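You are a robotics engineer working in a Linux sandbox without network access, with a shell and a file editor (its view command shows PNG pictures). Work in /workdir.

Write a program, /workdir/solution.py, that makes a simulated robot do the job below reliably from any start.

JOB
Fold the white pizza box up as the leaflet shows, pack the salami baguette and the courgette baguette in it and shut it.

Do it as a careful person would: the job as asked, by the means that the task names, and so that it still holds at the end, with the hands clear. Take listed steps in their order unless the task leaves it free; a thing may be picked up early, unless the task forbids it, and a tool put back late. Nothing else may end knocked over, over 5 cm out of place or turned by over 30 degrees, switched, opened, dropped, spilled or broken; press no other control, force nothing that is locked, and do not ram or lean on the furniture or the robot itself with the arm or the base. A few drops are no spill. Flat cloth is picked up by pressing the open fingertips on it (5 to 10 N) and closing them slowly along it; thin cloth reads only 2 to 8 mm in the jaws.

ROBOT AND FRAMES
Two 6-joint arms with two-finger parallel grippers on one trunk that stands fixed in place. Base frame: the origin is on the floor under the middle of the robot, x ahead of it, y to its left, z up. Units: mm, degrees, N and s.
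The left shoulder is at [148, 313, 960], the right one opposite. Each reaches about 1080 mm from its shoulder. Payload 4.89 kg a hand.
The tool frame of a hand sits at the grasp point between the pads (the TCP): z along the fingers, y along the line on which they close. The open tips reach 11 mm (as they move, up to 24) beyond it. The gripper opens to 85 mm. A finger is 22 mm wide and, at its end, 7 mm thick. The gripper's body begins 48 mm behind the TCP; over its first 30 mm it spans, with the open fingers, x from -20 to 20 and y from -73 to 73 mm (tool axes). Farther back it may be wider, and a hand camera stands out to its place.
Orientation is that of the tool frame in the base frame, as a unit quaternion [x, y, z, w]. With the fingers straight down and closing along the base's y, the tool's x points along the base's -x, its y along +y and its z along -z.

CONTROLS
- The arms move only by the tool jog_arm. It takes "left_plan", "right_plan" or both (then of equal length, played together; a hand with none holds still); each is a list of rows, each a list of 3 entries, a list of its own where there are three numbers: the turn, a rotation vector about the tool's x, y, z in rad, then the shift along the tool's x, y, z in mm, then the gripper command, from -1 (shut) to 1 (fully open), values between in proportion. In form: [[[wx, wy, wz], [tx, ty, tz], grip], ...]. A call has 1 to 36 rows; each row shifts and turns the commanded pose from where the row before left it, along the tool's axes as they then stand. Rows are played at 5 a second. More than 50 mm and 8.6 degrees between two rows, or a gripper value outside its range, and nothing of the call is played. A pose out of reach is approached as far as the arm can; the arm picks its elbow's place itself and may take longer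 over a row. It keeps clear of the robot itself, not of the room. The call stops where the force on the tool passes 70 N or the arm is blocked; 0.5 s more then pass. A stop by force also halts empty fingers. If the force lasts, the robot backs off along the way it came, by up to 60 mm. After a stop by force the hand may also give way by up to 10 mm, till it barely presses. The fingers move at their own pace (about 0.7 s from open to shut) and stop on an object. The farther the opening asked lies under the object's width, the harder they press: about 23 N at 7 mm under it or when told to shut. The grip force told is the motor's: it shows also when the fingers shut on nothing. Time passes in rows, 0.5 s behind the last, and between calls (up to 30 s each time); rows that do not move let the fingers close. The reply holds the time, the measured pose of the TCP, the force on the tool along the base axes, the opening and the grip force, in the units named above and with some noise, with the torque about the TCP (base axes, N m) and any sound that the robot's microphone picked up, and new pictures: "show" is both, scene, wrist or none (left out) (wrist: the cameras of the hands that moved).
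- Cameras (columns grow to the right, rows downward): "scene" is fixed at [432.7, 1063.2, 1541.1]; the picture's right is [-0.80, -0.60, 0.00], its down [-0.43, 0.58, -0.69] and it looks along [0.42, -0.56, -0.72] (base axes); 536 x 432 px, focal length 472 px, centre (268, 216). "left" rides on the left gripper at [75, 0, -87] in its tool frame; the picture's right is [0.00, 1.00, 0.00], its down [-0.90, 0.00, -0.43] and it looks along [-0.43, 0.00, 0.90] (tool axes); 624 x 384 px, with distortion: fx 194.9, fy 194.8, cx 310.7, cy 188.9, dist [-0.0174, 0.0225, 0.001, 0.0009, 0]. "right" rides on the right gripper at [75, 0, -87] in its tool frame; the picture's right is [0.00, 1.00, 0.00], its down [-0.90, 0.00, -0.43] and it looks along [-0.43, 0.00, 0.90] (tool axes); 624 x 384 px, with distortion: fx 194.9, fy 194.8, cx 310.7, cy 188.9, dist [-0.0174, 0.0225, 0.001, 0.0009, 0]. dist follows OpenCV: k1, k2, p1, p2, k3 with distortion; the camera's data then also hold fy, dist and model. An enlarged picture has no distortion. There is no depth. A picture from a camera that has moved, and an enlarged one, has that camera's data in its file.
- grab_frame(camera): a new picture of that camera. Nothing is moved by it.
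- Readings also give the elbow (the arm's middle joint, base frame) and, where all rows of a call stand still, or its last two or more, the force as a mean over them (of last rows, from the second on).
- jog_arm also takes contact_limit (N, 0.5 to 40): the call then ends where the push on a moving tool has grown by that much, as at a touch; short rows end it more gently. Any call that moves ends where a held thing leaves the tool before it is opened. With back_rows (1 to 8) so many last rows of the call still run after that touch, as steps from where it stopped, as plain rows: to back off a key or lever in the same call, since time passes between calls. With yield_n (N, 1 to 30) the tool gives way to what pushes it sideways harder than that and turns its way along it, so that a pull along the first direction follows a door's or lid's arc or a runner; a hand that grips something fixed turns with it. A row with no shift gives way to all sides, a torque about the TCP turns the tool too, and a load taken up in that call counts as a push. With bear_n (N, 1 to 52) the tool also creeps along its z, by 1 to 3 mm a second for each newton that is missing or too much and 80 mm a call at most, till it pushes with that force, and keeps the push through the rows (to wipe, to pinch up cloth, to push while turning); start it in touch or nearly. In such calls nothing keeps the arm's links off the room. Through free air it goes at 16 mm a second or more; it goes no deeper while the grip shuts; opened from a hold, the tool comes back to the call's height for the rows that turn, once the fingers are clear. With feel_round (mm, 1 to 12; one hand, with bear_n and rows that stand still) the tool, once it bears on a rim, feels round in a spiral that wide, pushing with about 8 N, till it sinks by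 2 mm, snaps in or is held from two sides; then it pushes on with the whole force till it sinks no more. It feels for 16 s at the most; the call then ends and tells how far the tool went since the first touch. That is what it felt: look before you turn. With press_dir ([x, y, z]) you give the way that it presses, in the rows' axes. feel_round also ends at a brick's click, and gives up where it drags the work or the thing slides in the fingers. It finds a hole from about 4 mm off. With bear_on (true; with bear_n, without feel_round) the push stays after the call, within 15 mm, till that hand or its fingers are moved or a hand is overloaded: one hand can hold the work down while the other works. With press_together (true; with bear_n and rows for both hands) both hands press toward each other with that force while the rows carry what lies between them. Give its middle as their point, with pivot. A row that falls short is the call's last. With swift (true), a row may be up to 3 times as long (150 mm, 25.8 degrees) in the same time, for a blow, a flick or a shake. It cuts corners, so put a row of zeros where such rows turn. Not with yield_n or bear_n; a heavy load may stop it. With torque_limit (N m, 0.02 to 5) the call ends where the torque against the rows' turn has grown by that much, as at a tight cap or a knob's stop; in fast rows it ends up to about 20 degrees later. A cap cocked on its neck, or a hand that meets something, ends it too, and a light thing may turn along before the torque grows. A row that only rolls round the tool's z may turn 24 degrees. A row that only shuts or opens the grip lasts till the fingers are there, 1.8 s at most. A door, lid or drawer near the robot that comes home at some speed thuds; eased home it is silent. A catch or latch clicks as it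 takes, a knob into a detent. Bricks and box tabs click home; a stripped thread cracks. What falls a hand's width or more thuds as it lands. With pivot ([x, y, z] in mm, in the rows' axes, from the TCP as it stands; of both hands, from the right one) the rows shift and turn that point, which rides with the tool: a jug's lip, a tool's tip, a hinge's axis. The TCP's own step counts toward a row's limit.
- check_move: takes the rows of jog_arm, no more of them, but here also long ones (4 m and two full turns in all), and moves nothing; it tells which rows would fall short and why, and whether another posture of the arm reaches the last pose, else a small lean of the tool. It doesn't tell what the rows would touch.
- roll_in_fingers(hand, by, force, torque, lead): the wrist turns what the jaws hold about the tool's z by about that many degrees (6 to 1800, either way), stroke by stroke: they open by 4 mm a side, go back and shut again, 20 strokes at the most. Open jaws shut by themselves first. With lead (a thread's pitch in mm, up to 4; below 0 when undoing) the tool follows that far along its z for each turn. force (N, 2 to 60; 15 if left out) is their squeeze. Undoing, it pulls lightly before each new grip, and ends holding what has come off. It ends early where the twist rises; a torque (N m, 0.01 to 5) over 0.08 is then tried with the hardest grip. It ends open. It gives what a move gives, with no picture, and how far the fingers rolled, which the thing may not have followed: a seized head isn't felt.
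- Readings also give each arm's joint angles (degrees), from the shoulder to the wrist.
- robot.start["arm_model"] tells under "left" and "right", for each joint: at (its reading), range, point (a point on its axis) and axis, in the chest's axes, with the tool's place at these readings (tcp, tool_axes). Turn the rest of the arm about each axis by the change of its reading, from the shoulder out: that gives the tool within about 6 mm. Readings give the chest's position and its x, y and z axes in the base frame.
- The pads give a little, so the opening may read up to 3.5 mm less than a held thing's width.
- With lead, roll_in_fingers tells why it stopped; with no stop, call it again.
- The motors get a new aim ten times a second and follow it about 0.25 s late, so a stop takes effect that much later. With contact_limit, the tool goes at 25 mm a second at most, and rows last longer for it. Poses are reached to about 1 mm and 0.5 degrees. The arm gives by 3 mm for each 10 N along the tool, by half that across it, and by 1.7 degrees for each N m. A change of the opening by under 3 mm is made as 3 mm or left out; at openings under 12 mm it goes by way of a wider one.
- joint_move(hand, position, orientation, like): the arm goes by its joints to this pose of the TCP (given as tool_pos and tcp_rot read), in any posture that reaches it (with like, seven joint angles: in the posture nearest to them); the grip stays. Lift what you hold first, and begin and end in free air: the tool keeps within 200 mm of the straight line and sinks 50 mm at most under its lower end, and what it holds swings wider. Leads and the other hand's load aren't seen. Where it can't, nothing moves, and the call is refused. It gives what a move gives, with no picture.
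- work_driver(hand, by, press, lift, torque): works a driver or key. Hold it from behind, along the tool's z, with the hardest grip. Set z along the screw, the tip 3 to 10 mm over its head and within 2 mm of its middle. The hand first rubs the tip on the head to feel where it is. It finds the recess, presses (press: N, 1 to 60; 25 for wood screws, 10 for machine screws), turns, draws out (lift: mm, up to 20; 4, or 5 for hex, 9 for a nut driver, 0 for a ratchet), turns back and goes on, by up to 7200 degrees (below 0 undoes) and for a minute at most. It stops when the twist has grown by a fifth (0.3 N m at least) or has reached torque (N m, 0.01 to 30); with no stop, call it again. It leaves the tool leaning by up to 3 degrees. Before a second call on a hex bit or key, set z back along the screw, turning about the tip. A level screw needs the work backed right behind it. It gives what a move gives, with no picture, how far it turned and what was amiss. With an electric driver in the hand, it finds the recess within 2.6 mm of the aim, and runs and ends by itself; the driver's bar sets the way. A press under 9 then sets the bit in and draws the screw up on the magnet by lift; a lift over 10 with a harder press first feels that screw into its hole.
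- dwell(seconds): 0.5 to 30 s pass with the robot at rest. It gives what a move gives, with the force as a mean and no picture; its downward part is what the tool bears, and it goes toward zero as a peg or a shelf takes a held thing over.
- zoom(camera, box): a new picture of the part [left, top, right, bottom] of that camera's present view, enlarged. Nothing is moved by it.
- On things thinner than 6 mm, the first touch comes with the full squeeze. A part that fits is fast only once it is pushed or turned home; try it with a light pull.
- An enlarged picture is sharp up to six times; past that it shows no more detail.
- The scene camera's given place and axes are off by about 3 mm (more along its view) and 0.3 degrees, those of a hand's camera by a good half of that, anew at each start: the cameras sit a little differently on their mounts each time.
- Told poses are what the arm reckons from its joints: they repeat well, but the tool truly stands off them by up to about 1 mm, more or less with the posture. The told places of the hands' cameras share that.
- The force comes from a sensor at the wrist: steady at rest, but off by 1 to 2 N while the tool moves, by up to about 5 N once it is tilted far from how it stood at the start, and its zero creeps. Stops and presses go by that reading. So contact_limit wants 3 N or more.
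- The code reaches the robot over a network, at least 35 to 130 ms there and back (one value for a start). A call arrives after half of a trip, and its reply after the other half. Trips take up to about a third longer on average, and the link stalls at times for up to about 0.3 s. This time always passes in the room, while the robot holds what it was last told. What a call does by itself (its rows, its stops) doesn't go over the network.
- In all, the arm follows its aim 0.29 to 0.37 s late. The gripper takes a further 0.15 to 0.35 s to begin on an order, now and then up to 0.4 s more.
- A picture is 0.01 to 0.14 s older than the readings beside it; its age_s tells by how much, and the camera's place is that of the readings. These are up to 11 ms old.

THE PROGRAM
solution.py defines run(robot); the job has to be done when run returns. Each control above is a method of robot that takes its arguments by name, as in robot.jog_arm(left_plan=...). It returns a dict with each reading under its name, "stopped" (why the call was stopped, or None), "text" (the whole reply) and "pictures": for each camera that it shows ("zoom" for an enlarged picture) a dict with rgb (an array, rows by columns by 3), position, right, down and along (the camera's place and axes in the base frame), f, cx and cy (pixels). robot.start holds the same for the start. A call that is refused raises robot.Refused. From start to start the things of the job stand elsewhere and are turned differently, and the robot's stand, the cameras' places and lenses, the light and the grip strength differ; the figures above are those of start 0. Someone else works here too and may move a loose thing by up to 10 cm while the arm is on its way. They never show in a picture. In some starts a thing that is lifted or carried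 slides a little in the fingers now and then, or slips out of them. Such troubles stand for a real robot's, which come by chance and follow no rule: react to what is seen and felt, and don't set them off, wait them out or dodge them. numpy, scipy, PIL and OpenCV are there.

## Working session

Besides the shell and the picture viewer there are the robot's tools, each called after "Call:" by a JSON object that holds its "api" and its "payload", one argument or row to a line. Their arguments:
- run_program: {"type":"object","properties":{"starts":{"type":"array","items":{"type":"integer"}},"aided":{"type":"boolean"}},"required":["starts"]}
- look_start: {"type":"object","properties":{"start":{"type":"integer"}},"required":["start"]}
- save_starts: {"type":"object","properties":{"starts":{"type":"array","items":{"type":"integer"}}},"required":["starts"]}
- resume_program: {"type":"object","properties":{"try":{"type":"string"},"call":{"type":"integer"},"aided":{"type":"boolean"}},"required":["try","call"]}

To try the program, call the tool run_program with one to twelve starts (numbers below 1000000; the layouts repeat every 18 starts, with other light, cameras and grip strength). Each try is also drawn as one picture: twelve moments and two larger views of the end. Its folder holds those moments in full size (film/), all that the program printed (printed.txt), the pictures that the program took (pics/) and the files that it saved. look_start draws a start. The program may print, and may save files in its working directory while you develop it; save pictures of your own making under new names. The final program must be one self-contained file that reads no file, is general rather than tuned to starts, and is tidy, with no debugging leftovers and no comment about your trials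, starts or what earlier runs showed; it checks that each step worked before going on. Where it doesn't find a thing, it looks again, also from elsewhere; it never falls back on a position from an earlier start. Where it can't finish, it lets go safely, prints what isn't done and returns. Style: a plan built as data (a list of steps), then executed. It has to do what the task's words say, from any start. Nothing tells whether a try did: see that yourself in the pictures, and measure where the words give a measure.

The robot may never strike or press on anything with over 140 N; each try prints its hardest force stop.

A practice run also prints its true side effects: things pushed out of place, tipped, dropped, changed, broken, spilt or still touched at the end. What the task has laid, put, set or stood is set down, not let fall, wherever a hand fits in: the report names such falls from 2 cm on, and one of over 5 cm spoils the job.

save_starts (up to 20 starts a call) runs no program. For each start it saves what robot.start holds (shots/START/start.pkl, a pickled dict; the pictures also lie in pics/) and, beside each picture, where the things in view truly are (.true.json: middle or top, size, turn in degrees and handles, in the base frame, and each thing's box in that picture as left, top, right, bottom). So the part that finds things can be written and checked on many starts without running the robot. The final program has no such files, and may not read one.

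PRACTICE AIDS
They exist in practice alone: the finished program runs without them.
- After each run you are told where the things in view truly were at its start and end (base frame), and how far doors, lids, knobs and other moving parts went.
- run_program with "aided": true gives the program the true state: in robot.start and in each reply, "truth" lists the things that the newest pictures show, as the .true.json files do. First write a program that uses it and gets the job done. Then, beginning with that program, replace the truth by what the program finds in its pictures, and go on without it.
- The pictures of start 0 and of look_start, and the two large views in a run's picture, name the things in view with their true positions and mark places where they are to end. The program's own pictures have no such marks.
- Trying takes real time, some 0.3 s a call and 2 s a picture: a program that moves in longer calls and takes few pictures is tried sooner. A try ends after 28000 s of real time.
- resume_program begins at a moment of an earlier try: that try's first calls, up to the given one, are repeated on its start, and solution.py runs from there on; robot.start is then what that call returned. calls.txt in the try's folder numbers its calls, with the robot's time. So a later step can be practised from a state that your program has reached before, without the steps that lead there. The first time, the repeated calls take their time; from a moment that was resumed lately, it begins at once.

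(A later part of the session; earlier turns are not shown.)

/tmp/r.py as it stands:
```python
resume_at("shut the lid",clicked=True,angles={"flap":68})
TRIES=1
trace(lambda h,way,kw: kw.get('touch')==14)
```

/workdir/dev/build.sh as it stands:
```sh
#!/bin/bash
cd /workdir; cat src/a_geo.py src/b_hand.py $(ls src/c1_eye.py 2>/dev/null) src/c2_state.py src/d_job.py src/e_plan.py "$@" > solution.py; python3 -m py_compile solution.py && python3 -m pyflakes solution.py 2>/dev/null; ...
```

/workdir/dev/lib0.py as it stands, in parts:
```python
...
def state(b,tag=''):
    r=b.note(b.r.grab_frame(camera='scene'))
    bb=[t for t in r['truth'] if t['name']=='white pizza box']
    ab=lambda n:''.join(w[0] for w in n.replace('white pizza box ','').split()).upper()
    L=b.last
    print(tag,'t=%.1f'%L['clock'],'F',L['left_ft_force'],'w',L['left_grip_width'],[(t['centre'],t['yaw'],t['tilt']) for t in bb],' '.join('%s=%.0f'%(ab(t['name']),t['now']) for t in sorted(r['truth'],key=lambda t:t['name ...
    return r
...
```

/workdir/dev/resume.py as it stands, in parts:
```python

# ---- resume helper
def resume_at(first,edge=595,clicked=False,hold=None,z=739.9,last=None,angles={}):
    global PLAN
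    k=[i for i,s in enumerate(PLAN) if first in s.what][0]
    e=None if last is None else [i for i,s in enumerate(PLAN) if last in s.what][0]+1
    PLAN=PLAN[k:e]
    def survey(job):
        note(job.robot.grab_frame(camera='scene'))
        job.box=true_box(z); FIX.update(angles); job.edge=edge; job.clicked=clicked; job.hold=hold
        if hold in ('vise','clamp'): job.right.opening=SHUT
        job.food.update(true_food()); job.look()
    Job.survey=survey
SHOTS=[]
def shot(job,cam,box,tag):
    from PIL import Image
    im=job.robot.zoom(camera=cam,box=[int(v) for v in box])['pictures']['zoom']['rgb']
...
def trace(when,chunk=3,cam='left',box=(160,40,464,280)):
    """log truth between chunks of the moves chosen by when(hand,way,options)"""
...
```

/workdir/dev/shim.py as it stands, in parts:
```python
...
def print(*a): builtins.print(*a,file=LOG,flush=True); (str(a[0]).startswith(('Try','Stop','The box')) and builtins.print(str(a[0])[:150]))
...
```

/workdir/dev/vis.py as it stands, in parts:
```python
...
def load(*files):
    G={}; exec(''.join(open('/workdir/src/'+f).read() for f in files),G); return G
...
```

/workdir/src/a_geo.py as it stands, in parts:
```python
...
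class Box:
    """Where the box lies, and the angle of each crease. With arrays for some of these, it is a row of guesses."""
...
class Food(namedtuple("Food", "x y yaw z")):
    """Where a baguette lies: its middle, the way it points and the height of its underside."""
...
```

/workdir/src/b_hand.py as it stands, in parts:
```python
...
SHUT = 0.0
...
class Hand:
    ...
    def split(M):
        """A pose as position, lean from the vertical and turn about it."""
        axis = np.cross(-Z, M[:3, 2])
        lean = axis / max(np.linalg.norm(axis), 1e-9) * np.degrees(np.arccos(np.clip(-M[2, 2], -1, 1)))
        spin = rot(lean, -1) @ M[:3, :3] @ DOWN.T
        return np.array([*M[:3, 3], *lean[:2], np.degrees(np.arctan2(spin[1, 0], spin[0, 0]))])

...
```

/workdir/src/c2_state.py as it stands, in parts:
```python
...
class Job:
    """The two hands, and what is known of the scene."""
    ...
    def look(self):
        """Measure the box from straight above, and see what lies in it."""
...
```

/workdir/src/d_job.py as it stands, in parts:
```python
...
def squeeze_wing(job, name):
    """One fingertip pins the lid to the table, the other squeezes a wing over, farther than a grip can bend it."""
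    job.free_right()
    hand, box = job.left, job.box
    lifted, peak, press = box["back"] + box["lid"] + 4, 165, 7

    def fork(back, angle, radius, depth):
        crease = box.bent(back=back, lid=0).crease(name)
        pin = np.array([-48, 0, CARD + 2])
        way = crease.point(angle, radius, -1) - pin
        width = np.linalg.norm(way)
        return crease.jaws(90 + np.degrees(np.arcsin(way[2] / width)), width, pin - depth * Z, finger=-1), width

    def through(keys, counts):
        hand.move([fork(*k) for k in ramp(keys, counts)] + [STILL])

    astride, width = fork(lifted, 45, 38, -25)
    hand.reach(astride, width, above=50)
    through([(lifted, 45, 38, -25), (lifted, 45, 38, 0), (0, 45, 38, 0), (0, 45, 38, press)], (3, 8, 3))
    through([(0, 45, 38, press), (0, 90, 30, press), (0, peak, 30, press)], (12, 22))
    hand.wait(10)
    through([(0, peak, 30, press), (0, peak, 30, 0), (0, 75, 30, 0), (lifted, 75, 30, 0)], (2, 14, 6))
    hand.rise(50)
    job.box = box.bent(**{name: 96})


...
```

Call:
{"api": "run_program", "payload": {
  "starts": [1803,1813,1805],
  "aided": true
}}

```text
start 1803: the program ran to its end; ended at 1145 s after 440 calls; force stops 0; side effects: none; picture: runs/049_start1803/film.png
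truly, at the start (base frame, mm): white pizza box middle [796.0, 499.0, 741.0], turned 18.0 degrees; salami baguette middle [748.0, 189.0, 763.0], turned 172.0 degrees; white pizza box inside top [795.0, 501.0, 743.0], turned 18.0 degrees; courgette baguette middle [728.0, 99.0, 763.0], turned 164.0 degrees; red plug middle [756.0, -58.0, 747.0], turned -81.0 degrees; yellow plug middle [758.0, -198.0, 747.0], turned -81.0 degrees; serving board middle [738.0, 145.0, 746.0], turned 167.0 degrees; white pizza box left back ear middle [648.0, 577.0, 741.0], turned to 0.0 degrees (shut 90.0, open 0.0); white pizza box left side middle [686.0, 462.0, 741.0], turned to 0.0 degrees (shut 90.0, open 0.0); white pizza box left lid wing middle [620.0, 693.0, 741.0], turned to 0.0 degrees (shut 90.0, open 0.0)
truly, at the end (base frame, mm): white pizza box middle [705.0, 449.0, 741.0], turned 8.0 degrees; salami baguette middle [748.0, 189.0, 763.0], turned 172.0 degrees; white pizza box inside top [705.0, 451.0, 743.0], turned 8.0 degrees; courgette baguette middle [728.0, 99.0, 763.0], turned 164.0 degrees; white pizza box right back ear middle [756.0, 551.0, 766.0], turned to 89.9 degrees (shut 90.0, open 0.0); white pizza box right lid wing middle [764.0, 698.0, 766.0], turned to 71.3 degrees (shut 90.0, open 0.0); white pizza box right side middle [796.0, 462.0, 766.0], turned to 89.6 degrees (shut 90.0, open 0.0); white pizza box left back ear middle [628.0, 532.0, 765.0], turned to 90.0 degrees (shut 90.0, open 0.0); white pizza box back wall middle [688.0, 569.0, 743.0], turned to 2.7 degrees (shut 90.0, open 0.0); white pizza box lid middle [672.0, 683.0, 748.0], turned to -0.3 degrees (shut 90.0, open 0.0); white pizza box left lid wing middle [588.0, 673.0, 766.0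], turned to 96.5 degrees (shut 90.0, open 0.0); white pizza box wall top middle [719.0, 357.0, 789.0], turned to 92.4 degrees (shut 90.0, open 0.0); white pizza box left side middle [615.0, 436.0, 766.0], turned to 90.0 degrees (shut 90.0, open 0.0); white pizza box lid flap middle [658.0, 780.0, 770.0], turned to 67.6 degrees (shut 90.0, open 0.0); white pizza box right front ear middle [780.0, 365.0, 766.0], turned to 89.6 degrees (shut 90.0, open 0.0); white pizza box inner wall middle [718.0, 360.0, 766.0], turned to 86.8 degrees (shut 90.0, open 0.0)
truly, parts that move: white pizza box left back ear turns from 90 (shut) to 0 (open) degrees: 0 at the start, -27.8 to 151.9 on the way, 90 at the end; white pizza box left side turns from 90 (shut) to 0 (open) degrees: 0 at the start, 0 to 147.6 on the way, 90 at the end; white pizza box left lid wing turns from 90 (shut) to 0 (open) degrees: 0 at the start, 0 to 161.4 on the way, 96.5 at the end; white pizza box back wall turns from 90 (shut) to 0 (open) degrees: -0 at the start, -1.5 to 84.9 on the way, 2.7 at the end; white pizza box right back ear turns from 90 (shut) to 0 (open) degrees: 0 at the start, -28.1 to 151.8 on the way, 89.9 at the end; white pizza box right side turns from 90 (shut) to 0 (open) degrees: 0 at the start, 0 to 148 on the way, 89.6 at the end; white pizza box lid turns from 90 (shut) to 0 (open) degrees: 0 at the start, -1.7 to 12.2 on the way, -0.3 at the end; white pizza box front wall turns from 90 (shut) to 0 (open) degrees: -0 at the start, -1.9 to 90.6 on the way, 89.4 at the end
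Stopped: could not squeeze the far wing square. Not done: squeeze the far wing square; pack the salami baguette; pack the courgette baguette; shut the

start 1813: the program ran to its end; ended at 1030 s after 411 calls; force stops 0; side effects: none; picture: runs/049_start1813/film.png
truly, at the start (base frame, mm): white pizza box middle [853.0, 484.0, 741.0], turned -3.0 degrees; salami baguette middle [819.0, 124.0, 763.0], turned 59.0 degrees; white pizza box inside top [853.0, 485.0, 743.0], turned -3.0 degrees; courgette baguette middle [745.0, 179.0, 763.0], turned 51.0 degrees; red plug middle [756.0, -58.0, 747.0], turned -81.0 degrees; serving board middle [783.0, 151.0, 746.0], turned 54.0 degrees; yellow plug middle [758.0, -198.0, 747.0], turned -81.0 degrees; white pizza box left side middle [737.0, 490.0, 741.0], turned to 0.0 degrees (shut 90.0, open 0.0); white pizza box left front ear middle [731.0, 368.0, 741.0], turned to -0.0 degrees (shut 90.0, open 0.0)
truly, at the end (base frame, mm): white pizza box middle [710.0, 449.0, 741.0], turned 2.0 degrees; salami baguette middle [750.0, 449.0, 754.0], turned 92.0 degrees; white pizza box inside top [710.0, 450.0, 743.0], turned 2.0 degrees; courgette baguette middle [671.0, 446.0, 754.0], turned 92.0 degrees; white pizza box lid middle [710.0, 456.0, 787.0], turned to 94.3 degrees (shut 90.0, open 0.0); white pizza box wall top middle [713.0, 355.0, 789.0], turned to 92.1 degrees (shut 90.0, open 0.0); white pizza box right lid wing middle [797.0, 456.0, 768.0], turned to 90.8 degrees (shut 90.0, open 0.0); white pizza box right side middle [802.0, 452.0, 766.0], turned to 89.7 degrees (shut 90.0, open 0.0); white pizza box right front ear middle [776.0, 358.0, 766.0], turned to 89.6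 degrees (shut 90.0, open 0.0); white pizza box right back ear middle [771.0, 545.0, 766.0], turned to 89.4 degrees (shut 90.0, open 0.0); white pizza box inner wall middle [713.0, 359.0, 766.0], turned to 87.0 degrees (shut 90.0, open 0.0); white pizza box lid flap middle [713.0, 364.0, 764.0], turned to 85.4 degrees (shut 90.0, open 0.0); white pizza box front wall middle [714.0, 352.0, 766.0], turned to 89.4 degrees (shut 90.0, open 0.0); white pizza box back wall middle [706.0, 546.0, 766.0], turned to 87.5 degrees (shut 90.0, open 0.0); white pizza box left lid wing middle [626.0, 450.0, 768.0], turned to 98.3 degrees (shut 90.0, open 0.0); white pizza box left side middle [619.0, 445.0, 766.0], turned to 90.1 degrees (shut 90.0, open 0.0)
truly, parts that move: white pizza box left side turns from 90 (shut) to 0 (open) degrees: 0 at the start, 0 to 147.9 on the way, 90.1 at the end; white pizza box left front ear turns from 90 (shut) to 0 (open) degrees: -0 at the start, -27.8 to 151.5 on the way, 89.6 at the end; white pizza box left back ear turns from 90 (shut) to 0 (open) degrees: 0 at the start, -27.8 to 151.9 on the way, 90.2 at the end; white pizza box back wall turns from 90 (shut) to 0 (open) degrees: -0 at the start, -1.4 to 90.5 on the way, 87.5 at the end; white pizza box left lid wing turns from 90 (shut) to 0 (open) degrees: 0 at the start, 0 to 166 on the way, 98.3 at the end; white pizza box lid turns from 90 (shut) to 0 (open) degrees: 0 at the start, -2.9 to 94.3 on the way, 94.3 at the end; white pizza box right back ear turns from 90 (shut) to 0 (open) degrees: 0 at the start, -27.8 to 151.8 on the way, 89.4 at the end; white pizza box right side turns from 90 (shut) to 0 (open) degrees: 0 at the start, 0 to 147.6 on the way, 89.7 at the end
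The box is folded, packed and shut.

start 1805: the program ran to its end; ended at 1087 s after 422 calls; force stops 0; side effects: none; picture: runs/049_start1805/film.png
truly, at the start (base frame, mm): white pizza box middle [738.0, 521.0, 741.0], turned -17.0 degrees; salami baguette middle [792.0, 232.0, 763.0], turned 171.0 degrees; white pizza box inside top [738.0, 523.0, 743.0], turned -17.0 degrees; courgette baguette middle [770.0, 142.0, 763.0], turned 163.0 degrees; white pizza box left front ear middle [592.0, 438.0, 741.0], turned to -0.0 degrees (shut 90.0, open 0.0); white pizza box left side middle [627.0, 555.0, 741.0], turned to 0.0 degrees (shut 90.0, open 0.0); white pizza box front wall middle [703.0, 406.0, 741.0], turned to -0.0 degrees (shut 90.0, open 0.0); white pizza box wall top middle [695.0, 380.0, 741.0], turned to -0.0 degrees (shut 90.0, open 0.0); white pizza box inner wall middle [687.0, 354.0, 741.0], turned to 0.0 degrees (shut 90.0, open 0.0); white pizza box left back ear middle [662.0, 670.0, 741.0], turned to 0.0 degrees (shut 90.0, open 0.0)
truly, at the end (base frame, mm): white pizza box middle [713.0, 456.0, 741.0], turned 5.0 degrees; white pizza box inside top [713.0, 458.0, 743.0], turned 5.0 degrees; courgette baguette middle [675.0, 448.0, 754.0], turned 94.0 degrees; white pizza box lid middle [712.0, 463.0, 786.0], turned to 94.4 degrees (shut 90.0, open 0.0); white pizza box wall top middle [721.0, 363.0, 789.0], turned to 92.4 degrees (shut 90.0, open 0.0); white pizza box right lid wing middle [796.0, 468.0, 768.0], turned to 99.1 degrees (shut 90.0, open 0.0); white pizza box right side middle [804.0, 464.0, 766.0], turned to 89.7 degrees (shut 90.0, open 0.0); white pizza box right front ear middle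 [783.0, 369.0, 766.0], turned to 89.6 degrees (shut 90.0, open 0.0); white pizza box inner wall middle [721.0, 367.0, 766.0], turned to 86.7 degrees (shut 90.0, open 0.0); white pizza box lid flap middle [721.0, 371.0, 763.0], turned to 85.3 degrees (shut 90.0, open 0.0); white pizza box front wall middle [722.0, 360.0, 766.0], turned to 89.4 degrees (shut 90.0, open 0.0); white pizza box right back ear middle [769.0, 555.0, 766.0], turned to 89.4 degrees (shut 90.0, open 0.0); white pizza box back wall middle [704.0, 553.0, 766.0], turned to 87.5 degrees (shut 90.0, open 0.0); white pizza box left lid wing middle [629.0, 453.0, 768.0], turned to 98.0 degrees (shut 90.0, open 0.0); white pizza box left side middle [622.0, 448.0, 766.0], turned to 90.3 degrees (shut 90.0, open 0.0); white pizza box left front ear middle [659.0, 357.0, 765.0], turned to 89.6 degrees (shut 90.0, open 0.0)
truly, parts that move: white pizza box left front ear turns from 90 (shut) to 0 (open) degrees: -0 at the start, -26.8 to 151.4 on the way, 89.6 at the end; white pizza box left side turns from 90 (shut) to 0 (open) degrees: 0 at the start, 0 to 147.2 on the way, 90.3 at the end; white pizza box front wall turns from 90 (shut) to 0 (open) degrees: -0 at the start, -1.2 to 90.5 on the way, 89.4 at the end; white pizza box wall top turns from 90 (shut) to 0 (open) degrees: -0 at the start, -0.2 to 94.1 on the way, 92.4 at the end; white pizza box inner wall turns from 90 (shut) to 0 (open) degrees: 0 at the start, -0.2 to 126.8 on the way, 86.7 at the end; white pizza box left back ear turns from 90 (shut) to 0 (open) degrees: 0 at the start, -27.3 to 152 on the way, 90.3 at the end; white pizza box back wall turns from 90 (shut) to 0 (open) degrees: -0 at the start, -0.8 to 90.5 on the way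, 87.5 at the end; white pizza box right side turns from 90 (shut) to 0 (open) degrees: 0 at the start, 0 to 147.3 on the way, 89.7 at the end
The box is folded, packed and shut.
```

```bash
cd /workdir; for s in 1803 1813 1805; do echo == $s; cut -c1-170 runs/049_start$s/log.txt | grep -v "\] w "; done
```

```text
== 1803
[16] t=25 (792.2 495.2 18.2 z739.1) err -3.8 -3.8 -0.3 
   [19] STOP stopped in row 18 (left hand): the force on the tool changed by as muc
[33] t=63 (794.7 498.2 18.2 z739.1) err -0.3 -0.8 -0.3 
   [36] STOP stopped in row 17 (left hand): the force on the tool changed by as muc
[43] t=88 (689.0 520.1 15.8 z739.1) err -1.0 -0.9 0.1 
[57] t=136 (687.8 518.0 15.1 z739.1) err -1.2 -1.0 -0.0 near=88 nfe=-14 nbe=-13
[69] t=164 (658.5 524.8 -30.0 z739.1) err -1.5 -1.2 -0.1 near=87 nfe=-13 nbe=-13
[90] t=224 (658.2 526.4 -30.6 z739.1) err -0.8 -0.6 -0.1 near=87 nfe=-13 nbe=-13 far=88 ffe=-14 fbe=-13
[113] t=285 (659.2 525.7 -31.0 z739.1) err -0.8 -0.3 -0.3 near=87 nfe=-13 nbe=-13 far=87 ffe=91 fbe=-13
[128] t=328 (659.1 525.7 -31.0 z739.1) err -0.9 -0.3 -0.3 near=87 nfe=-13 nbe=-13 far=86 ffe=92 fbe=89
[143] t=372 (659.6 525.7 -31.1 z739.1) err -0.4 -0.3 -0.4 near=87 nfe=-13 nbe=89 far=87 ffe=91 fbe=89
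[158] t=416 (659.1 525.7 -31.0 z739.1) err -0.9 -0.3 -0.3 near=86 nfe=92 nbe=89 far=87 ffe=91 fbe=89
[176] t=455 (659.6 527.1 -30.8 z739.1) err -1.4 -0.9 -0.1 near=87 nfe=92 nbe=88 far=86 ffe=92 fbe=89 inner=44
   [179] STOP stopped in row 16 (left hand): the force on the tool changed by as muc
   [205] heard click, click
[225] t=553 (707.6 496.9 -30.9 z739.5) err -1.4 -0.1 -0.2 front=90 top=90/93 inner=90/86
[237] t=583 (678.3 459.7 18.2 z739.5) err -0.7 -0.3 0.1 front=90 top=90/93 inner=90/86
[256] t=626 (678.6 459.1 17.5 z739.5) err -1.4 -0.9 -0.6 back=31 flap=-8/1 nw=23 top=90/93
[272] t=667 (678.1 459.5 17.6 z739.5) err -0.9 -0.5 -0.5 back=24 nw=73 top=90/93
[288] t=705 (678.2 459.5 17.6 z739.5) err -0.8 -0.5 -0.4 back=14 nw=73 fw=72 top=90
[304] t=743 (678.4 459.7 17.6 z739.5) err -0.6 -0.3 -0.4 back=10 flap=67 nw=73 fw=71 top=90
[320] t=778 (711.4 459.8 -0.3 z739.5) err -0.6 -0.2 -0.3 back=10 flap=68 nw=73 fw=71 top=90
   [325] squeeze 19.6 2.8 [-4.57, -1.39, 10.16]
[330] t=819 (721.5 449.4 -8.2 z739.5) err -0.5 0.4 -0.2 back=4 flap=67 nw=73 fw=71 top=90
[342] t=843 (711.1 459.7 -0.3 z739.5) err -0.9 0.7 -0.3 back=4 flap=67 nw=73 fw=71 top=90
   [347] squeeze 20.6 1.6 [-1.57, -2.92, 11.37]
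[352] t=884 (707.0 449.5 -8.5 z739.5) err -1.0 -0.5 -0.5 back=3 flap=67 nw=91 fw=71 top=90
[364] t=908 (711.3 459.4 -0.4 z739.5) err -0.7 0.4 -0.4 back=3 flap=67 nw=91 fw=71 top=90
   [369] squeeze 20.3 0.9 [-1.62, -2.36, 9.97]
[374] t=949 (705.7 451.1 -7.5 z739.5) err -0.3 0.1 -0.0 flap=67 nw=97 fw=71 top=90
[386] t=973 (711.1 460.0 0.0 z739.5) err -0.9 -0.0 0.0 flap=67 nw=97 fw=71 top=90
   [391] squeeze 21.3 0.6 [0.11, 1.71, 4.19]
[396] t=1014 (704.3 449.2 8.5 z739.5) err -0.7 0.2 -0.1 flap=67 nw=97 fw=70 top=90
[408] t=1038 (711.2 459.8 0.1 z739.5) err -0.8 -0.2 -0.4 flap=67 nw=97 fw=70 top=90
   [413] squeeze 21.3 0.5 [-1.61, 0.16, 4.19]
[418] t=1080 (706.6 449.3 9.2 z739.5) err -0.4 0.3 -0.0 flap=67 nw=97 fw=71 top=90
[430] t=1104 (711.8 459.9 -0.3 z739.5) err -1.2 -0.1 -0.3 flap=67 nw=97 fw=71 top=90
   [435] squeeze 20.6 0.6 [-0.89, 1.77, 3.5]
[440] t=1145 (704.4 449.2 7.9 z739.5) err -0.6 0.2 -0.1 flap=67 nw=96 fw=70 top=90
Stopped: could not squeeze the far wing square. Not done: squeeze the far wing square; pack the salami baguette; pack the courgette baguette; shut the lid.
== 1813
[16] t=24 (850.4 480.4 -3.2 z739.7) err -2.6 -3.6 -0.3 
   [19] STOP stopped in row 18 (left hand): the force on the tool changed by as muc
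[34] t=63 (851.8 482.7 -3.2 z740.4) err -1.2 -1.3 0.2 fbe=-4/0
   [37] STOP stopped in row 18 (left hand): the force on the tool changed by as muc
[44] t=91 (672.1 527.6 -7.4 z740.2) err -0.9 -0.4 0.1 
[58] t=140 (669.1 529.7 -7.0 z740.2) err -0.9 -1.3 -0.1 near=88 nfe=-13 nbe=-13
[70] t=165 (658.8 525.4 -29.7 z740.2) err -1.2 -0.6 -0.2 near=87 nfe=-13 nbe=-13
[91] t=227 (657.3 527.0 -29.9 z740.2) err -1.7 -1.0 -0.0 near=87 nfe=-13 nbe=-13 far=87 ffe=-14 fbe=-13
[114] t=288 (657.3 526.6 -30.2 z740.2) err -1.7 -0.4 -0.0 near=87 nfe=-13 nbe=-13 far=87 ffe=92 fbe=-13
[129] t=332 (657.9 526.3 -30.1 z740.2) err -1.1 -0.7 -0.2 near=87 nfe=-13 nbe=-13 far=86 ffe=92 fbe=88
[144] t=376 (657.4 526.1 -30.0 z740.2) err -1.6 -0.9 -0.1 near=87 nfe=-13 nbe=88/91 far=86 ffe=92 fbe=89
[159] t=420 (656.7 527.0 -29.7 z740.2) err -1.3 -1.0 -0.2 near=86 nfe=92 nbe=88 far=86 ffe=92 fbe=89
[178] t=461 (657.4 527.9 -29.6 z740.2) err -1.6 -0.1 -0.1 near=86 nfe=92 nbe=87/90 far=86 ffe=92 fbe=88 inner=44
   [181] STOP stopped in row 18 (left hand): the force on the tool changed by as muc
   [205] heard click, click
[226] t=557 (705.6 497.6 -29.1 z740.4) err -1.4 -0.4 0.3 front=90 top=90 inner=90/87
[238] t=587 (677.0 460.7 17.7 z740.4) err -1.0 -0.3 0.1 front=90 top=90 inner=90/87
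[257] t=631 (676.2 460.6 17.8 z740.4) err -0.8 -1.4 -0.3 back=31 nw=21 top=90
[273] t=670 (675.4 461.0 17.8 z740.4) err -1.6 -1.0 -0.2 back=21 nw=73 top=90
[290] t=710 (675.5 460.6 17.8 z740.4) err -1.5 -0.4 -0.3 back=15 nw=73 fw=71 top=90
[306] t=746 (675.6 460.9 17.7 z740.4) err -1.4 -0.1 -0.4 back=9 flap=67 nw=73 fw=71 top=90
[322] t=780 (711.0 460.0 -0.1 z740.4) err -1.0 0.0 -0.1 back=9 flap=67 nw=73 fw=71 top=90
   [327] squeeze 20.1 0.8 [-1.54, -0.49, 7.35]
[332] t=822 (709.4 455.1 -4.2 z740.4) err -0.6 -0.9 -0.2 back=3 flap=67 nw=100 fw=70 top=90
   [337] squeeze 19.2 0.6 [0.83, 1.08, 8.64]
[342] t=863 (708.6 448.4 1.8 z740.4) err -0.4 -0.6 0.1 flap=68 nw=99 fw=91 top=90
   [351] STOP stopped in row 35 (left hand): the force on the tool changed by as muc
[367] t=916 (708.5 448.0 1.8 z740.4) err -0.5 -1.0 0.1 flap=66 nw=99 fw=91 top=90 s
   [376] STOP stopped in row 34 (left hand): the force on the tool changed by as muc
[392] t=969 (708.4 448.3 1.8 z740.4) err -0.6 -0.7 0.0 flap=66 nw=99 fw=91 top=90 s c
[411] t=1030 (709.0 448.5 2.1 z740.4) err -1.0 -0.5 -0.2 back=87 lid=95 top=90 s c
The box is folded, packed and shut.
== 1805
[16] t=24 (736.7 519.4 -16.9 z740.5) err -1.3 -1.6 -0.1 
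   [19] STOP stopped in row 17 (left hand): the force on the tool changed by as muc
[33] t=65 (738.4 520.5 -16.9 z739.9) err 0.4 -1.5 -0.1 
   [36] STOP stopped in row 18 (left hand): the force on the tool changed by as muc
[43] t=89 (657.9 534.1 -18.9 z739.7) err -0.1 -0.9 -0.3 
[57] t=139 (657.6 534.2 -19.1 z739.7) err -0.4 -1.8 0.0 near=87 nfe=-13 nbe=-12
[69] t=164 (661.6 525.5 -29.9 z739.7) err -0.4 -1.5 -0.1 near=87 nfe=-12 nbe=-12
[91] t=227 (661.7 526.4 -30.2 z739.7) err -0.3 -0.6 -0.1 near=87 nfe=-12 nbe=-12 far=87 ffe=-13 fbe=-13
[114] t=290 (661.9 526.1 -30.4 z739.7) err -0.1 -0.9 -0.2 near=87 nfe=-12 nbe=-13 far=86 ffe=91 fbe=-13
[129] t=334 (661.9 525.9 -30.4 z739.7) err -0.1 -1.1 -0.3 near=87 nfe=-12 nbe=-12 far=85 ffe=92 fbe=89
[144] t=379 (661.6 526.3 -30.3 z739.7) err -0.4 -0.7 -0.1 near=87 nfe=-12 nbe=89 far=86 ffe=91 fbe=89
[159] t=424 (660.9 526.4 -30.0 z739.7) err -0.1 -1.6 -0.1 near=86 nfe=92 nbe=88/91 far=86 ffe=92 fbe=89
[178] t=466 (661.3 527.9 -29.7 z739.7) err -0.7 -1.1 -0.2 near=86 nfe=91 nbe=87/90 far=86 ffe=91 fbe=89 inner=43
   [181] STOP stopped in row 16 (left hand): the force on the tool changed by as muc
   [205] heard click, click
[226] t=565 (708.3 498.5 -29.4 z739.8) err -0.7 -1.5 0.0 front=90 top=90/93 inner=90/86
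[238] t=595 (679.3 459.7 17.5 z739.8) err 0.3 -1.3 -0.1 front=90 top=90/93 inner=90/86
[257] t=640 (680.5 459.6 17.1 z739.8) err 0.5 -1.4 -0.3 back=31 nw=13/21 top=90/93
[273] t=680 (679.8 460.2 17.2 z739.8) err -0.2 -0.8 -0.3 back=24 nw=73 top=90/93
[289] t=720 (679.8 459.6 17.6 z739.8) err 0.8 -1.4 0.0 back=19 nw=73 fw=71 top=90
[305] t=757 (679.1 459.8 17.4 z739.8) err 0.1 -1.2 -0.1 back=12 flap=66 nw=73 fw=70 top=90
[321] t=793 (714.0 459.4 -0.1 z739.8) err 0.0 -1.6 -0.1 back=11 flap=67 nw=73 fw=70 top=90
   [326] squeeze 21.1 0.3 [-0.14, 1.85, 9.89]
[331] t=835 (716.1 456.7 -2.8 z739.8) err 0.1 -1.3 0.1 back=5 flap=66 nw=98 fw=70 top=90
   [337] squeeze 21.6 3.2 [2.38, -3.76, 13.48]
[342] t=878 (714.8 452.0 2.2 z739.8) err -0.2 -1.0 -0.1 back=4 flap=67 nw=98 fw=86 top=90
   [347] squeeze 20.4 1.6 [2.5, -1.21, 6.74]
[352] t=920 (714.7 449.0 4.9 z739.8) err -0.3 -1.0 -0.2 back=3 flap=67 nw=99 fw=100 top=90
   [361] STOP stopped in row 35 (left hand): the force on the tool changed by as muc
[377] t=973 (714.9 448.9 4.9 z739.8) err -0.1 -1.1 -0.3 back=3 flap=66 nw=98 fw=100 top=90 s
   [386] STOP stopped in row 34 (left hand): the force on the tool changed by as muc
[402] t=1026 (714.2 448.7 4.8 z739.8) err 0.2 -1.3 -0.3 back=3 flap=66 nw=98 fw=100 top=90 s c
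[422] t=1087 (713.0 455.1 5.1 z739.8) err -0.0 -0.9 -0.1 back=86 lid=95 top=90 s c
The box is folded, packed and shut.
```

```bash
cd /workdir; python3 - <<'E'
s=open('dev/resume.py').read()
i=s.index('SHOTS=[]')
s='''
# ---- resume helper
def resume_at(first,S,last=None):
    global PLAN
    k=[i for i,s in enumerate(PLAN) if first in s.what][0]
    e=None if last is None else [i for i,s in enumerate(PLAN) if last in s.what][0]+1
    PLAN=PLAN[k:e]; init=Job.__init__
    def again(job,robot):
        init(job,robot); job.box=Box(*S['prior']); job.mount=np.array(S['mount'])
        for q in ('loose','edge','hold','clicked','packed'): setattr(job,q,S[q])
        job.served=[Food(*f) for f in S['served']]; job.food={n:Food(*f) for n,f in S['food'].items()}
        if job.hold in ('vise','clamp'): job.right.opening=SHUT
        job.look()
    Job.__init__=again
'''+s[i:]
open('dev/resume.py','w').write(s)
open('dev/state.py','w').write('''import pickle,sys,json,numpy as np
k=pickle.load(open('/workdir/runs/%s/look_%03d.pkl'%(sys.argv[1],int(sys.argv[2])),'rb'))
print('S=',json.loads(json.dumps({q:k[q] for q in 'prior mount loose edge hold clicked packed served food'.split()},default=lambda a:np.asarray(a).tolist())))
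''')
E
python3 dev/state.py 049_start1803 320 > /tmp/r.py; cat >> /tmp/r.py <<'E'
resume_at('squeeze the far',S,last='squeeze the far'); TRIES=1
import sys
trace(lambda h,w,k: sys._getframe(2).f_code.co_name=='through',chunk=4,box=(130,60,494,330))
E
dev/build.sh dev/shim.py dev/resume.py /tmp/r.py; sed -n 318,323p runs/049_start1803/calls.txt | cut -c1-150
```

```text
318 776.2 s jog_arm
319 777.5 s dwell
320 777.6 s zoom
321 783.4 s jog_arm
322 784.8 s jog_arm
323 788.5 s jog_arm
```

Call:
{"api": "resume_program", "payload": {
  "try": "049_start1803",
  "call": 320,
  "aided": true
}}

```text
start 1803: the program ran to its end; ended at 849 s after 48 calls; force stops 0; side effects: none; picture: runs/050_start1803/film.png
truly, at the start (base frame, mm): white pizza box middle [796.0, 499.0, 741.0], turned 18.0 degrees; salami baguette middle [748.0, 189.0, 763.0], turned 172.0 degrees; white pizza box inside top [795.0, 501.0, 743.0], turned 18.0 degrees; courgette baguette middle [728.0, 99.0, 763.0], turned 164.0 degrees; red plug middle [756.0, -58.0, 747.0], turned -81.0 degrees; yellow plug middle [758.0, -198.0, 747.0], turned -81.0 degrees; serving board middle [738.0, 145.0, 746.0], turned 167.0 degrees; white pizza box left back ear middle [648.0, 577.0, 741.0], turned to 0.0 degrees (shut 90.0, open 0.0); white pizza box left side middle [686.0, 462.0, 741.0], turned to 0.0 degrees (shut 90.0, open 0.0); white pizza box left lid wing middle [620.0, 693.0, 741.0], turned to 0.0 degrees (shut 90.0, open 0.0)
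truly, at the end (base frame, mm): white pizza box middle [701.0, 452.0, 741.0], turned 7.0 degrees; salami baguette middle [748.0, 189.0, 763.0], turned 172.0 degrees; white pizza box inside top [700.0, 453.0, 743.0], turned 7.0 degrees; courgette baguette middle [728.0, 99.0, 763.0], turned 164.0 degrees; white pizza box right back ear middle [753.0, 552.0, 766.0], turned to 90.1 degrees (shut 90.0, open 0.0); white pizza box right lid wing middle [763.0, 699.0, 770.0], turned to 71.7 degrees (shut 90.0, open 0.0); white pizza box right side middle [791.0, 463.0, 766.0], turned to 89.7 degrees (shut 90.0, open 0.0); white pizza box left back ear middle [625.0, 536.0, 765.0], turned to 90.1 degrees (shut 90.0, open 0.0); white pizza box back wall middle [686.0, 571.0, 743.0], turned to 4.4 degrees (shut 90.0, open 0.0); white pizza box lid middle [671.0, 686.0, 752.0], turned to -0.3 degrees (shut 90.0, open 0.0); white pizza box wall top middle [712.0, 359.0, 789.0], turned to 92.5 degrees (shut 90.0, open 0.0); white pizza box left lid wing middle [579.0, 676.0, 770.0], turned to 73.2 degrees (shut 90.0, open 0.0); white pizza box left side middle [610.0, 440.0, 766.0], turned to 90.0 degrees (shut 90.0, open 0.0); white pizza box lid flap middle [659.0, 782.0, 777.0], turned to 67.7 degrees (shut 90.0, open 0.0); white pizza box right front ear middle [774.0, 367.0, 766.0], turned to 89.6 degrees (shut 90.0, open 0.0); white pizza box inner wall middle [712.0, 363.0, 766.0], turned to 86.7 degrees (shut 90.0, open 0.0)
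truly, parts that move: white pizza box left back ear turns from 90 (shut) to 0 (open) degrees: 0 at the start, -27.8 to 151.9 on the way, 90.1 at the end; white pizza box left side turns from 90 (shut) to 0 (open) degrees: 0 at the start, 0 to 147.6 on the way, 90 at the end; white pizza box left lid wing turns from 90 (shut) to 0 (open) degrees: 0 at the start, 0 to 126 on the way, 73.2 at the end; white pizza box back wall turns from 90 (shut) to 0 (open) degrees: -0 at the start, -1.5 to 84.9 on the way, 4.4 at the end; white pizza box right back ear turns from 90 (shut) to 0 (open) degrees: 0 at the start, -28.1 to 151.8 on the way, 90.1 at the end; white pizza box right side turns from 90 (shut) to 0 (open) degrees: 0 at the start, 0 to 148 on the way, 89.7 at the end; white pizza box lid turns from 90 (shut) to 0 (open) degrees: 0 at the start, -1.7 to 12.2 on the way, -0.3 at the end; white pizza box front wall turns from 90 (shut) to 0 (open) degrees: -0 at the start, -1.9 to 90.6 on the way, 89.4 at the end
Stopped: could not squeeze the far wing square. Not done: squeeze the far wing square.
```

```bash
cd /workdir; sed 's/near=90 far=90 top=9. //' runs/050_start1803/log.txt | cut -c1-170
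```

```text
[3] t=780 (711.4 459.9 -0.3 z739.5) err -0.6 -0.1 -0.3 back=10 flap=67 nw=73 fw=71 top=90
0 wp 4 F [-1.6, 0.6, -0.3] err [0.4 0.3 0.7] w 79.1 (712 460 0.0) back=11 lid=0 flap=68 near wing=73 far wing=72
1 wp 8 F [-2.0, 1.1, -0.5] err [-0.1  0.6 -0.1] w 79.1 (712 460 0.0) back=8 lid=-0 flap=68 near wing=73 far wing=72
2 wp 12 F [-1.2, 2.0, 1.5] err [-0.1  0.1  0.6] w 79.4 (712 461 0.0) back=8 lid=-0 flap=68 near wing=73 far wing=72
3 wp 16 F [-4.7, 0.6, 7.2] err [-1.7  0.   3. ] w 80.5 (712 461 0.0) back=8 lid=-0 flap=68 near wing=73 far wing=72
4 wp 4 F [-4.6, 0.3, 4.4] err [-1.   0.1  2.6] w 73.5 (713 461 0.0) back=7 lid=-0 flap=68 near wing=73 far wing=72
5 wp 8 F [0.7, 2.2, 2.6] err [-0.1 -0.3  1.2] w 65.1 (712 459 0.6) back=7 lid=-0 flap=68 near wing=73 far wing=80
6 wp 12 F [0.8, 1.1, 3.2] err [0.5 0.2 1.3] w 56.0 (711 457 2.3) back=6 lid=-0 flap=68 near wing=73 far wing=84
7 wp 16 F [-1.4, 2.3, 1.8] err [ 0.  -0.1  1.3] w 50.4 (710 454 4.5) back=6 lid=-0 flap=68 near wing=73 far wing=81
8 wp 20 F [-0.5, 1.5, 2.2] err [0.1 0.2 1.6] w 42.7 (710 453 6.3) back=5 lid=-0 flap=68 near wing=73 far wing=82
9 wp 24 F [0.3, 1.0, 4.3] err [ 0.7 -0.1  3.3] w 36.0 (711 452 7.5) back=5 lid=-0 flap=68 near wing=73 far wing=87
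10 wp 28 F [-3.1, 2.8, 5.2] err [-1.2  0.2  2.7] w 29.0 (708 451 8.0) back=5 lid=-0 flap=68 near wing=73 far wing=91
11 wp 32 F [-1.8, 1.8, 4.4] err [-0.2  0.3  2.4] w 23.4 (704 452 6.9) back=5 lid=-0 flap=68 near wing=73 far wing=94
12 wp 36 F [-2.2, 0.1, 5.2] err [-0.4  0.4  2.4] w 20.3 (702 453 6.3) back=4 lid=-0 flap=68 near wing=73 far wing=92
   [32] squeeze 20.3 0.5 [-2.07, 0.26, 5.18]
13 wp 4 F [-2.2, 1.7, -1.8] err [-0.6  0.2  0.3] w 25.9 (701 452 7.5) back=4 lid=-0 flap=68 near wing=73 far wing=81
14 wp 8 F [-2.7, 2.1, -1.8] err [-0.5  0.3  0.1] w 38.1 (701 452 7.5) back=4 lid=-0 flap=68 near wing=73 far wing=72
15 wp 12 F [-2.9, 2.2, -1.3] err [-0.7 -0.1  0.3] w 50.8 (701 452 7.5) back=4 lid=-0 flap=68 near wing=73 far wing=72
16 wp 16 F [-2.5, 1.5, -1.1] err [-0.5 -0.3  0.6] w 63.3 (700 452 6.9) back=4 lid=-0 flap=68 near wing=73 far wing=72
17 wp 20 F [-2.4, 1.0, -1.8] err [-0.5  0.5  0.1] w 63.3 (701 452 6.9) back=4 lid=-0 flap=68 near wing=73 far wing=72
18 wp 24 F [-2.3, 1.9, -1.7] err [-0.4  0.   0.1] w 63.3 (701 452 6.9) back=4 lid=-0 flap=68 near wing=73 far wing=72
[48] t=849 (699.6 451.8 6.9 z739.5) err -1.4 -0.2 -0.0 back=3 flap=67 nw=73 fw=71 top=90
Stopped: could not squeeze the far wing square. Not done: squeeze the far wing square.
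```

View /workdir/runs/050_start1803/shots.png

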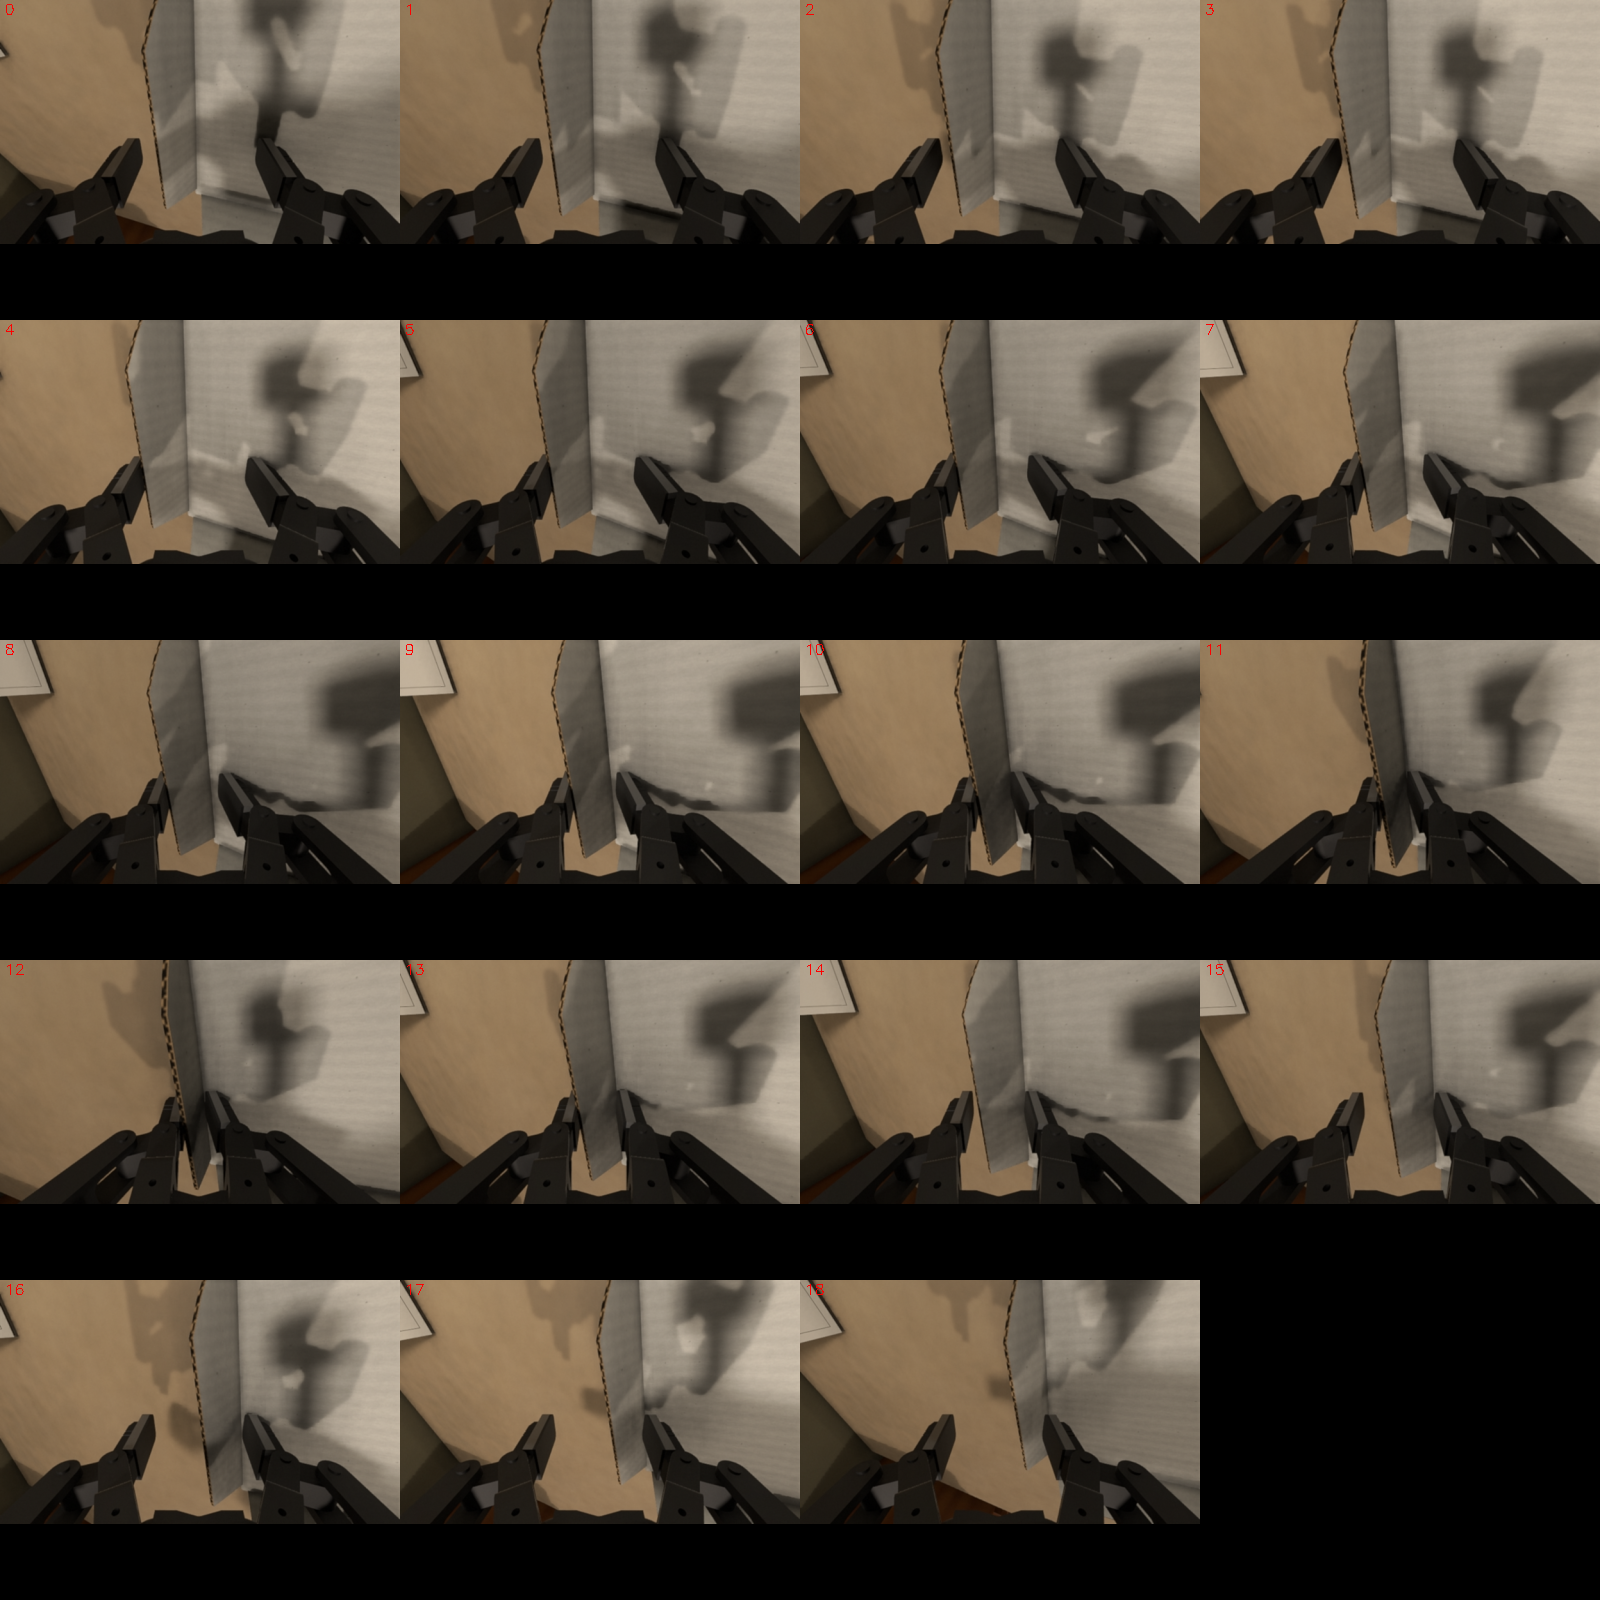

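```bash
cd /workdir; sed -i 's/+ 4, 165, 7$/+ 4, 162, 14/' src/d_job.py; grep -n "162, 14" src/d_job.py; dev/build.sh dev/shim.py dev/resume.py /tmp/r.py
```

```text
351:    lifted, peak, press = box["back"] + box["lid"] + 4, 162, 14
```

Call:
{"api": "resume_program", "payload": {
  "try": "049_start1803",
  "call": 320,
  "aided": true
}}

```text
start 1803: the program ran to its end; ended at 849 s after 48 calls; force stops 0; side effects: none; picture: runs/051_start1803/film.png
truly, at the start (base frame, mm): white pizza box middle [796.0, 499.0, 741.0], turned 18.0 degrees; salami baguette middle [748.0, 189.0, 763.0], turned 172.0 degrees; white pizza box inside top [795.0, 501.0, 743.0], turned 18.0 degrees; courgette baguette middle [728.0, 99.0, 763.0], turned 164.0 degrees; red plug middle [756.0, -58.0, 747.0], turned -81.0 degrees; yellow plug middle [758.0, -198.0, 747.0], turned -81.0 degrees; serving board middle [738.0, 145.0, 746.0], turned 167.0 degrees; white pizza box left back ear middle [648.0, 577.0, 741.0], turned to 0.0 degrees (shut 90.0, open 0.0); white pizza box left side middle [686.0, 462.0, 741.0], turned to 0.0 degrees (shut 90.0, open 0.0); white pizza box left lid wing middle [620.0, 693.0, 741.0], turned to 0.0 degrees (shut 90.0, open 0.0)
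truly, at the end (base frame, mm): white pizza box middle [696.0, 454.0, 741.0], turned 6.0 degrees; salami baguette middle [748.0, 189.0, 763.0], turned 172.0 degrees; white pizza box inside top [696.0, 455.0, 743.0], turned 6.0 degrees; courgette baguette middle [728.0, 99.0, 763.0], turned 164.0 degrees; white pizza box right back ear middle [750.0, 553.0, 766.0], turned to 90.1 degrees (shut 90.0, open 0.0); white pizza box right lid wing middle [762.0, 700.0, 770.0], turned to 72.2 degrees (shut 90.0, open 0.0); white pizza box right side middle [787.0, 464.0, 766.0], turned to 89.7 degrees (shut 90.0, open 0.0); white pizza box back wall middle [683.0, 574.0, 743.0], turned to 4.6 degrees (shut 90.0, open 0.0); white pizza box left back ear middle [622.0, 539.0, 765.0], turned to 90.1 degrees (shut 90.0, open 0.0); white pizza box lid middle [670.0, 688.0, 752.0], turned to -0.4 degrees (shut 90.0, open 0.0); white pizza box wall top middle [707.0, 361.0, 789.0], turned to 92.5 degrees (shut 90.0, open 0.0); white pizza box left lid wing middle [578.0, 680.0, 770.0], turned to 73.3 degrees (shut 90.0, open 0.0); white pizza box left side middle [605.0, 444.0, 766.0], turned to 90.0 degrees (shut 90.0, open 0.0); white pizza box right front ear middle [769.0, 368.0, 766.0], turned to 89.6 degrees (shut 90.0, open 0.0); white pizza box lid flap middle [660.0, 785.0, 777.0], turned to 67.7 degrees (shut 90.0, open 0.0); white pizza box inner wall middle [706.0, 364.0, 766.0], turned to 86.7 degrees (shut 90.0, open 0.0)
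truly, parts that move: white pizza box left back ear turns from 90 (shut) to 0 (open) degrees: 0 at the start, 0 to 90.3 on the way, 90.1 at the end; white pizza box left side turns from 90 (shut) to 0 (open) degrees: 0 at the start, 0 to 90 on the way, 90 at the end; white pizza box left lid wing turns from 90 (shut) to 0 (open) degrees: 0 at the start, 0 to 73.4 on the way, 73.3 at the end; white pizza box right back ear turns from 90 (shut) to 0 (open) degrees: 90.1 at the start, 90.1 to 90.1 on the way, 90.1 at the end; white pizza box right lid wing turns from 90 (shut) to 0 (open) degrees: 72.2 at the start, 72.2 to 110.4 on the way, 72.2 at the end; white pizza box lid turns from 90 (shut) to 0 (open) degrees: 0.3 at the start, -0.8 to 0.3 on the way, -0.4 at the end; white pizza box back wall turns from 90 (shut) to 0 (open) degrees: 10.6 at the start, 4.5 to 10.6 on the way, 4.6 at the end; white pizza box right side turns from 90 (shut) to 0 (open) degrees: 89.7 at the start, 89.7 to 89.7 on the way, 89.7 at the end
Stopped: could not squeeze the far wing square. Not done: squeeze the far wing square.
```

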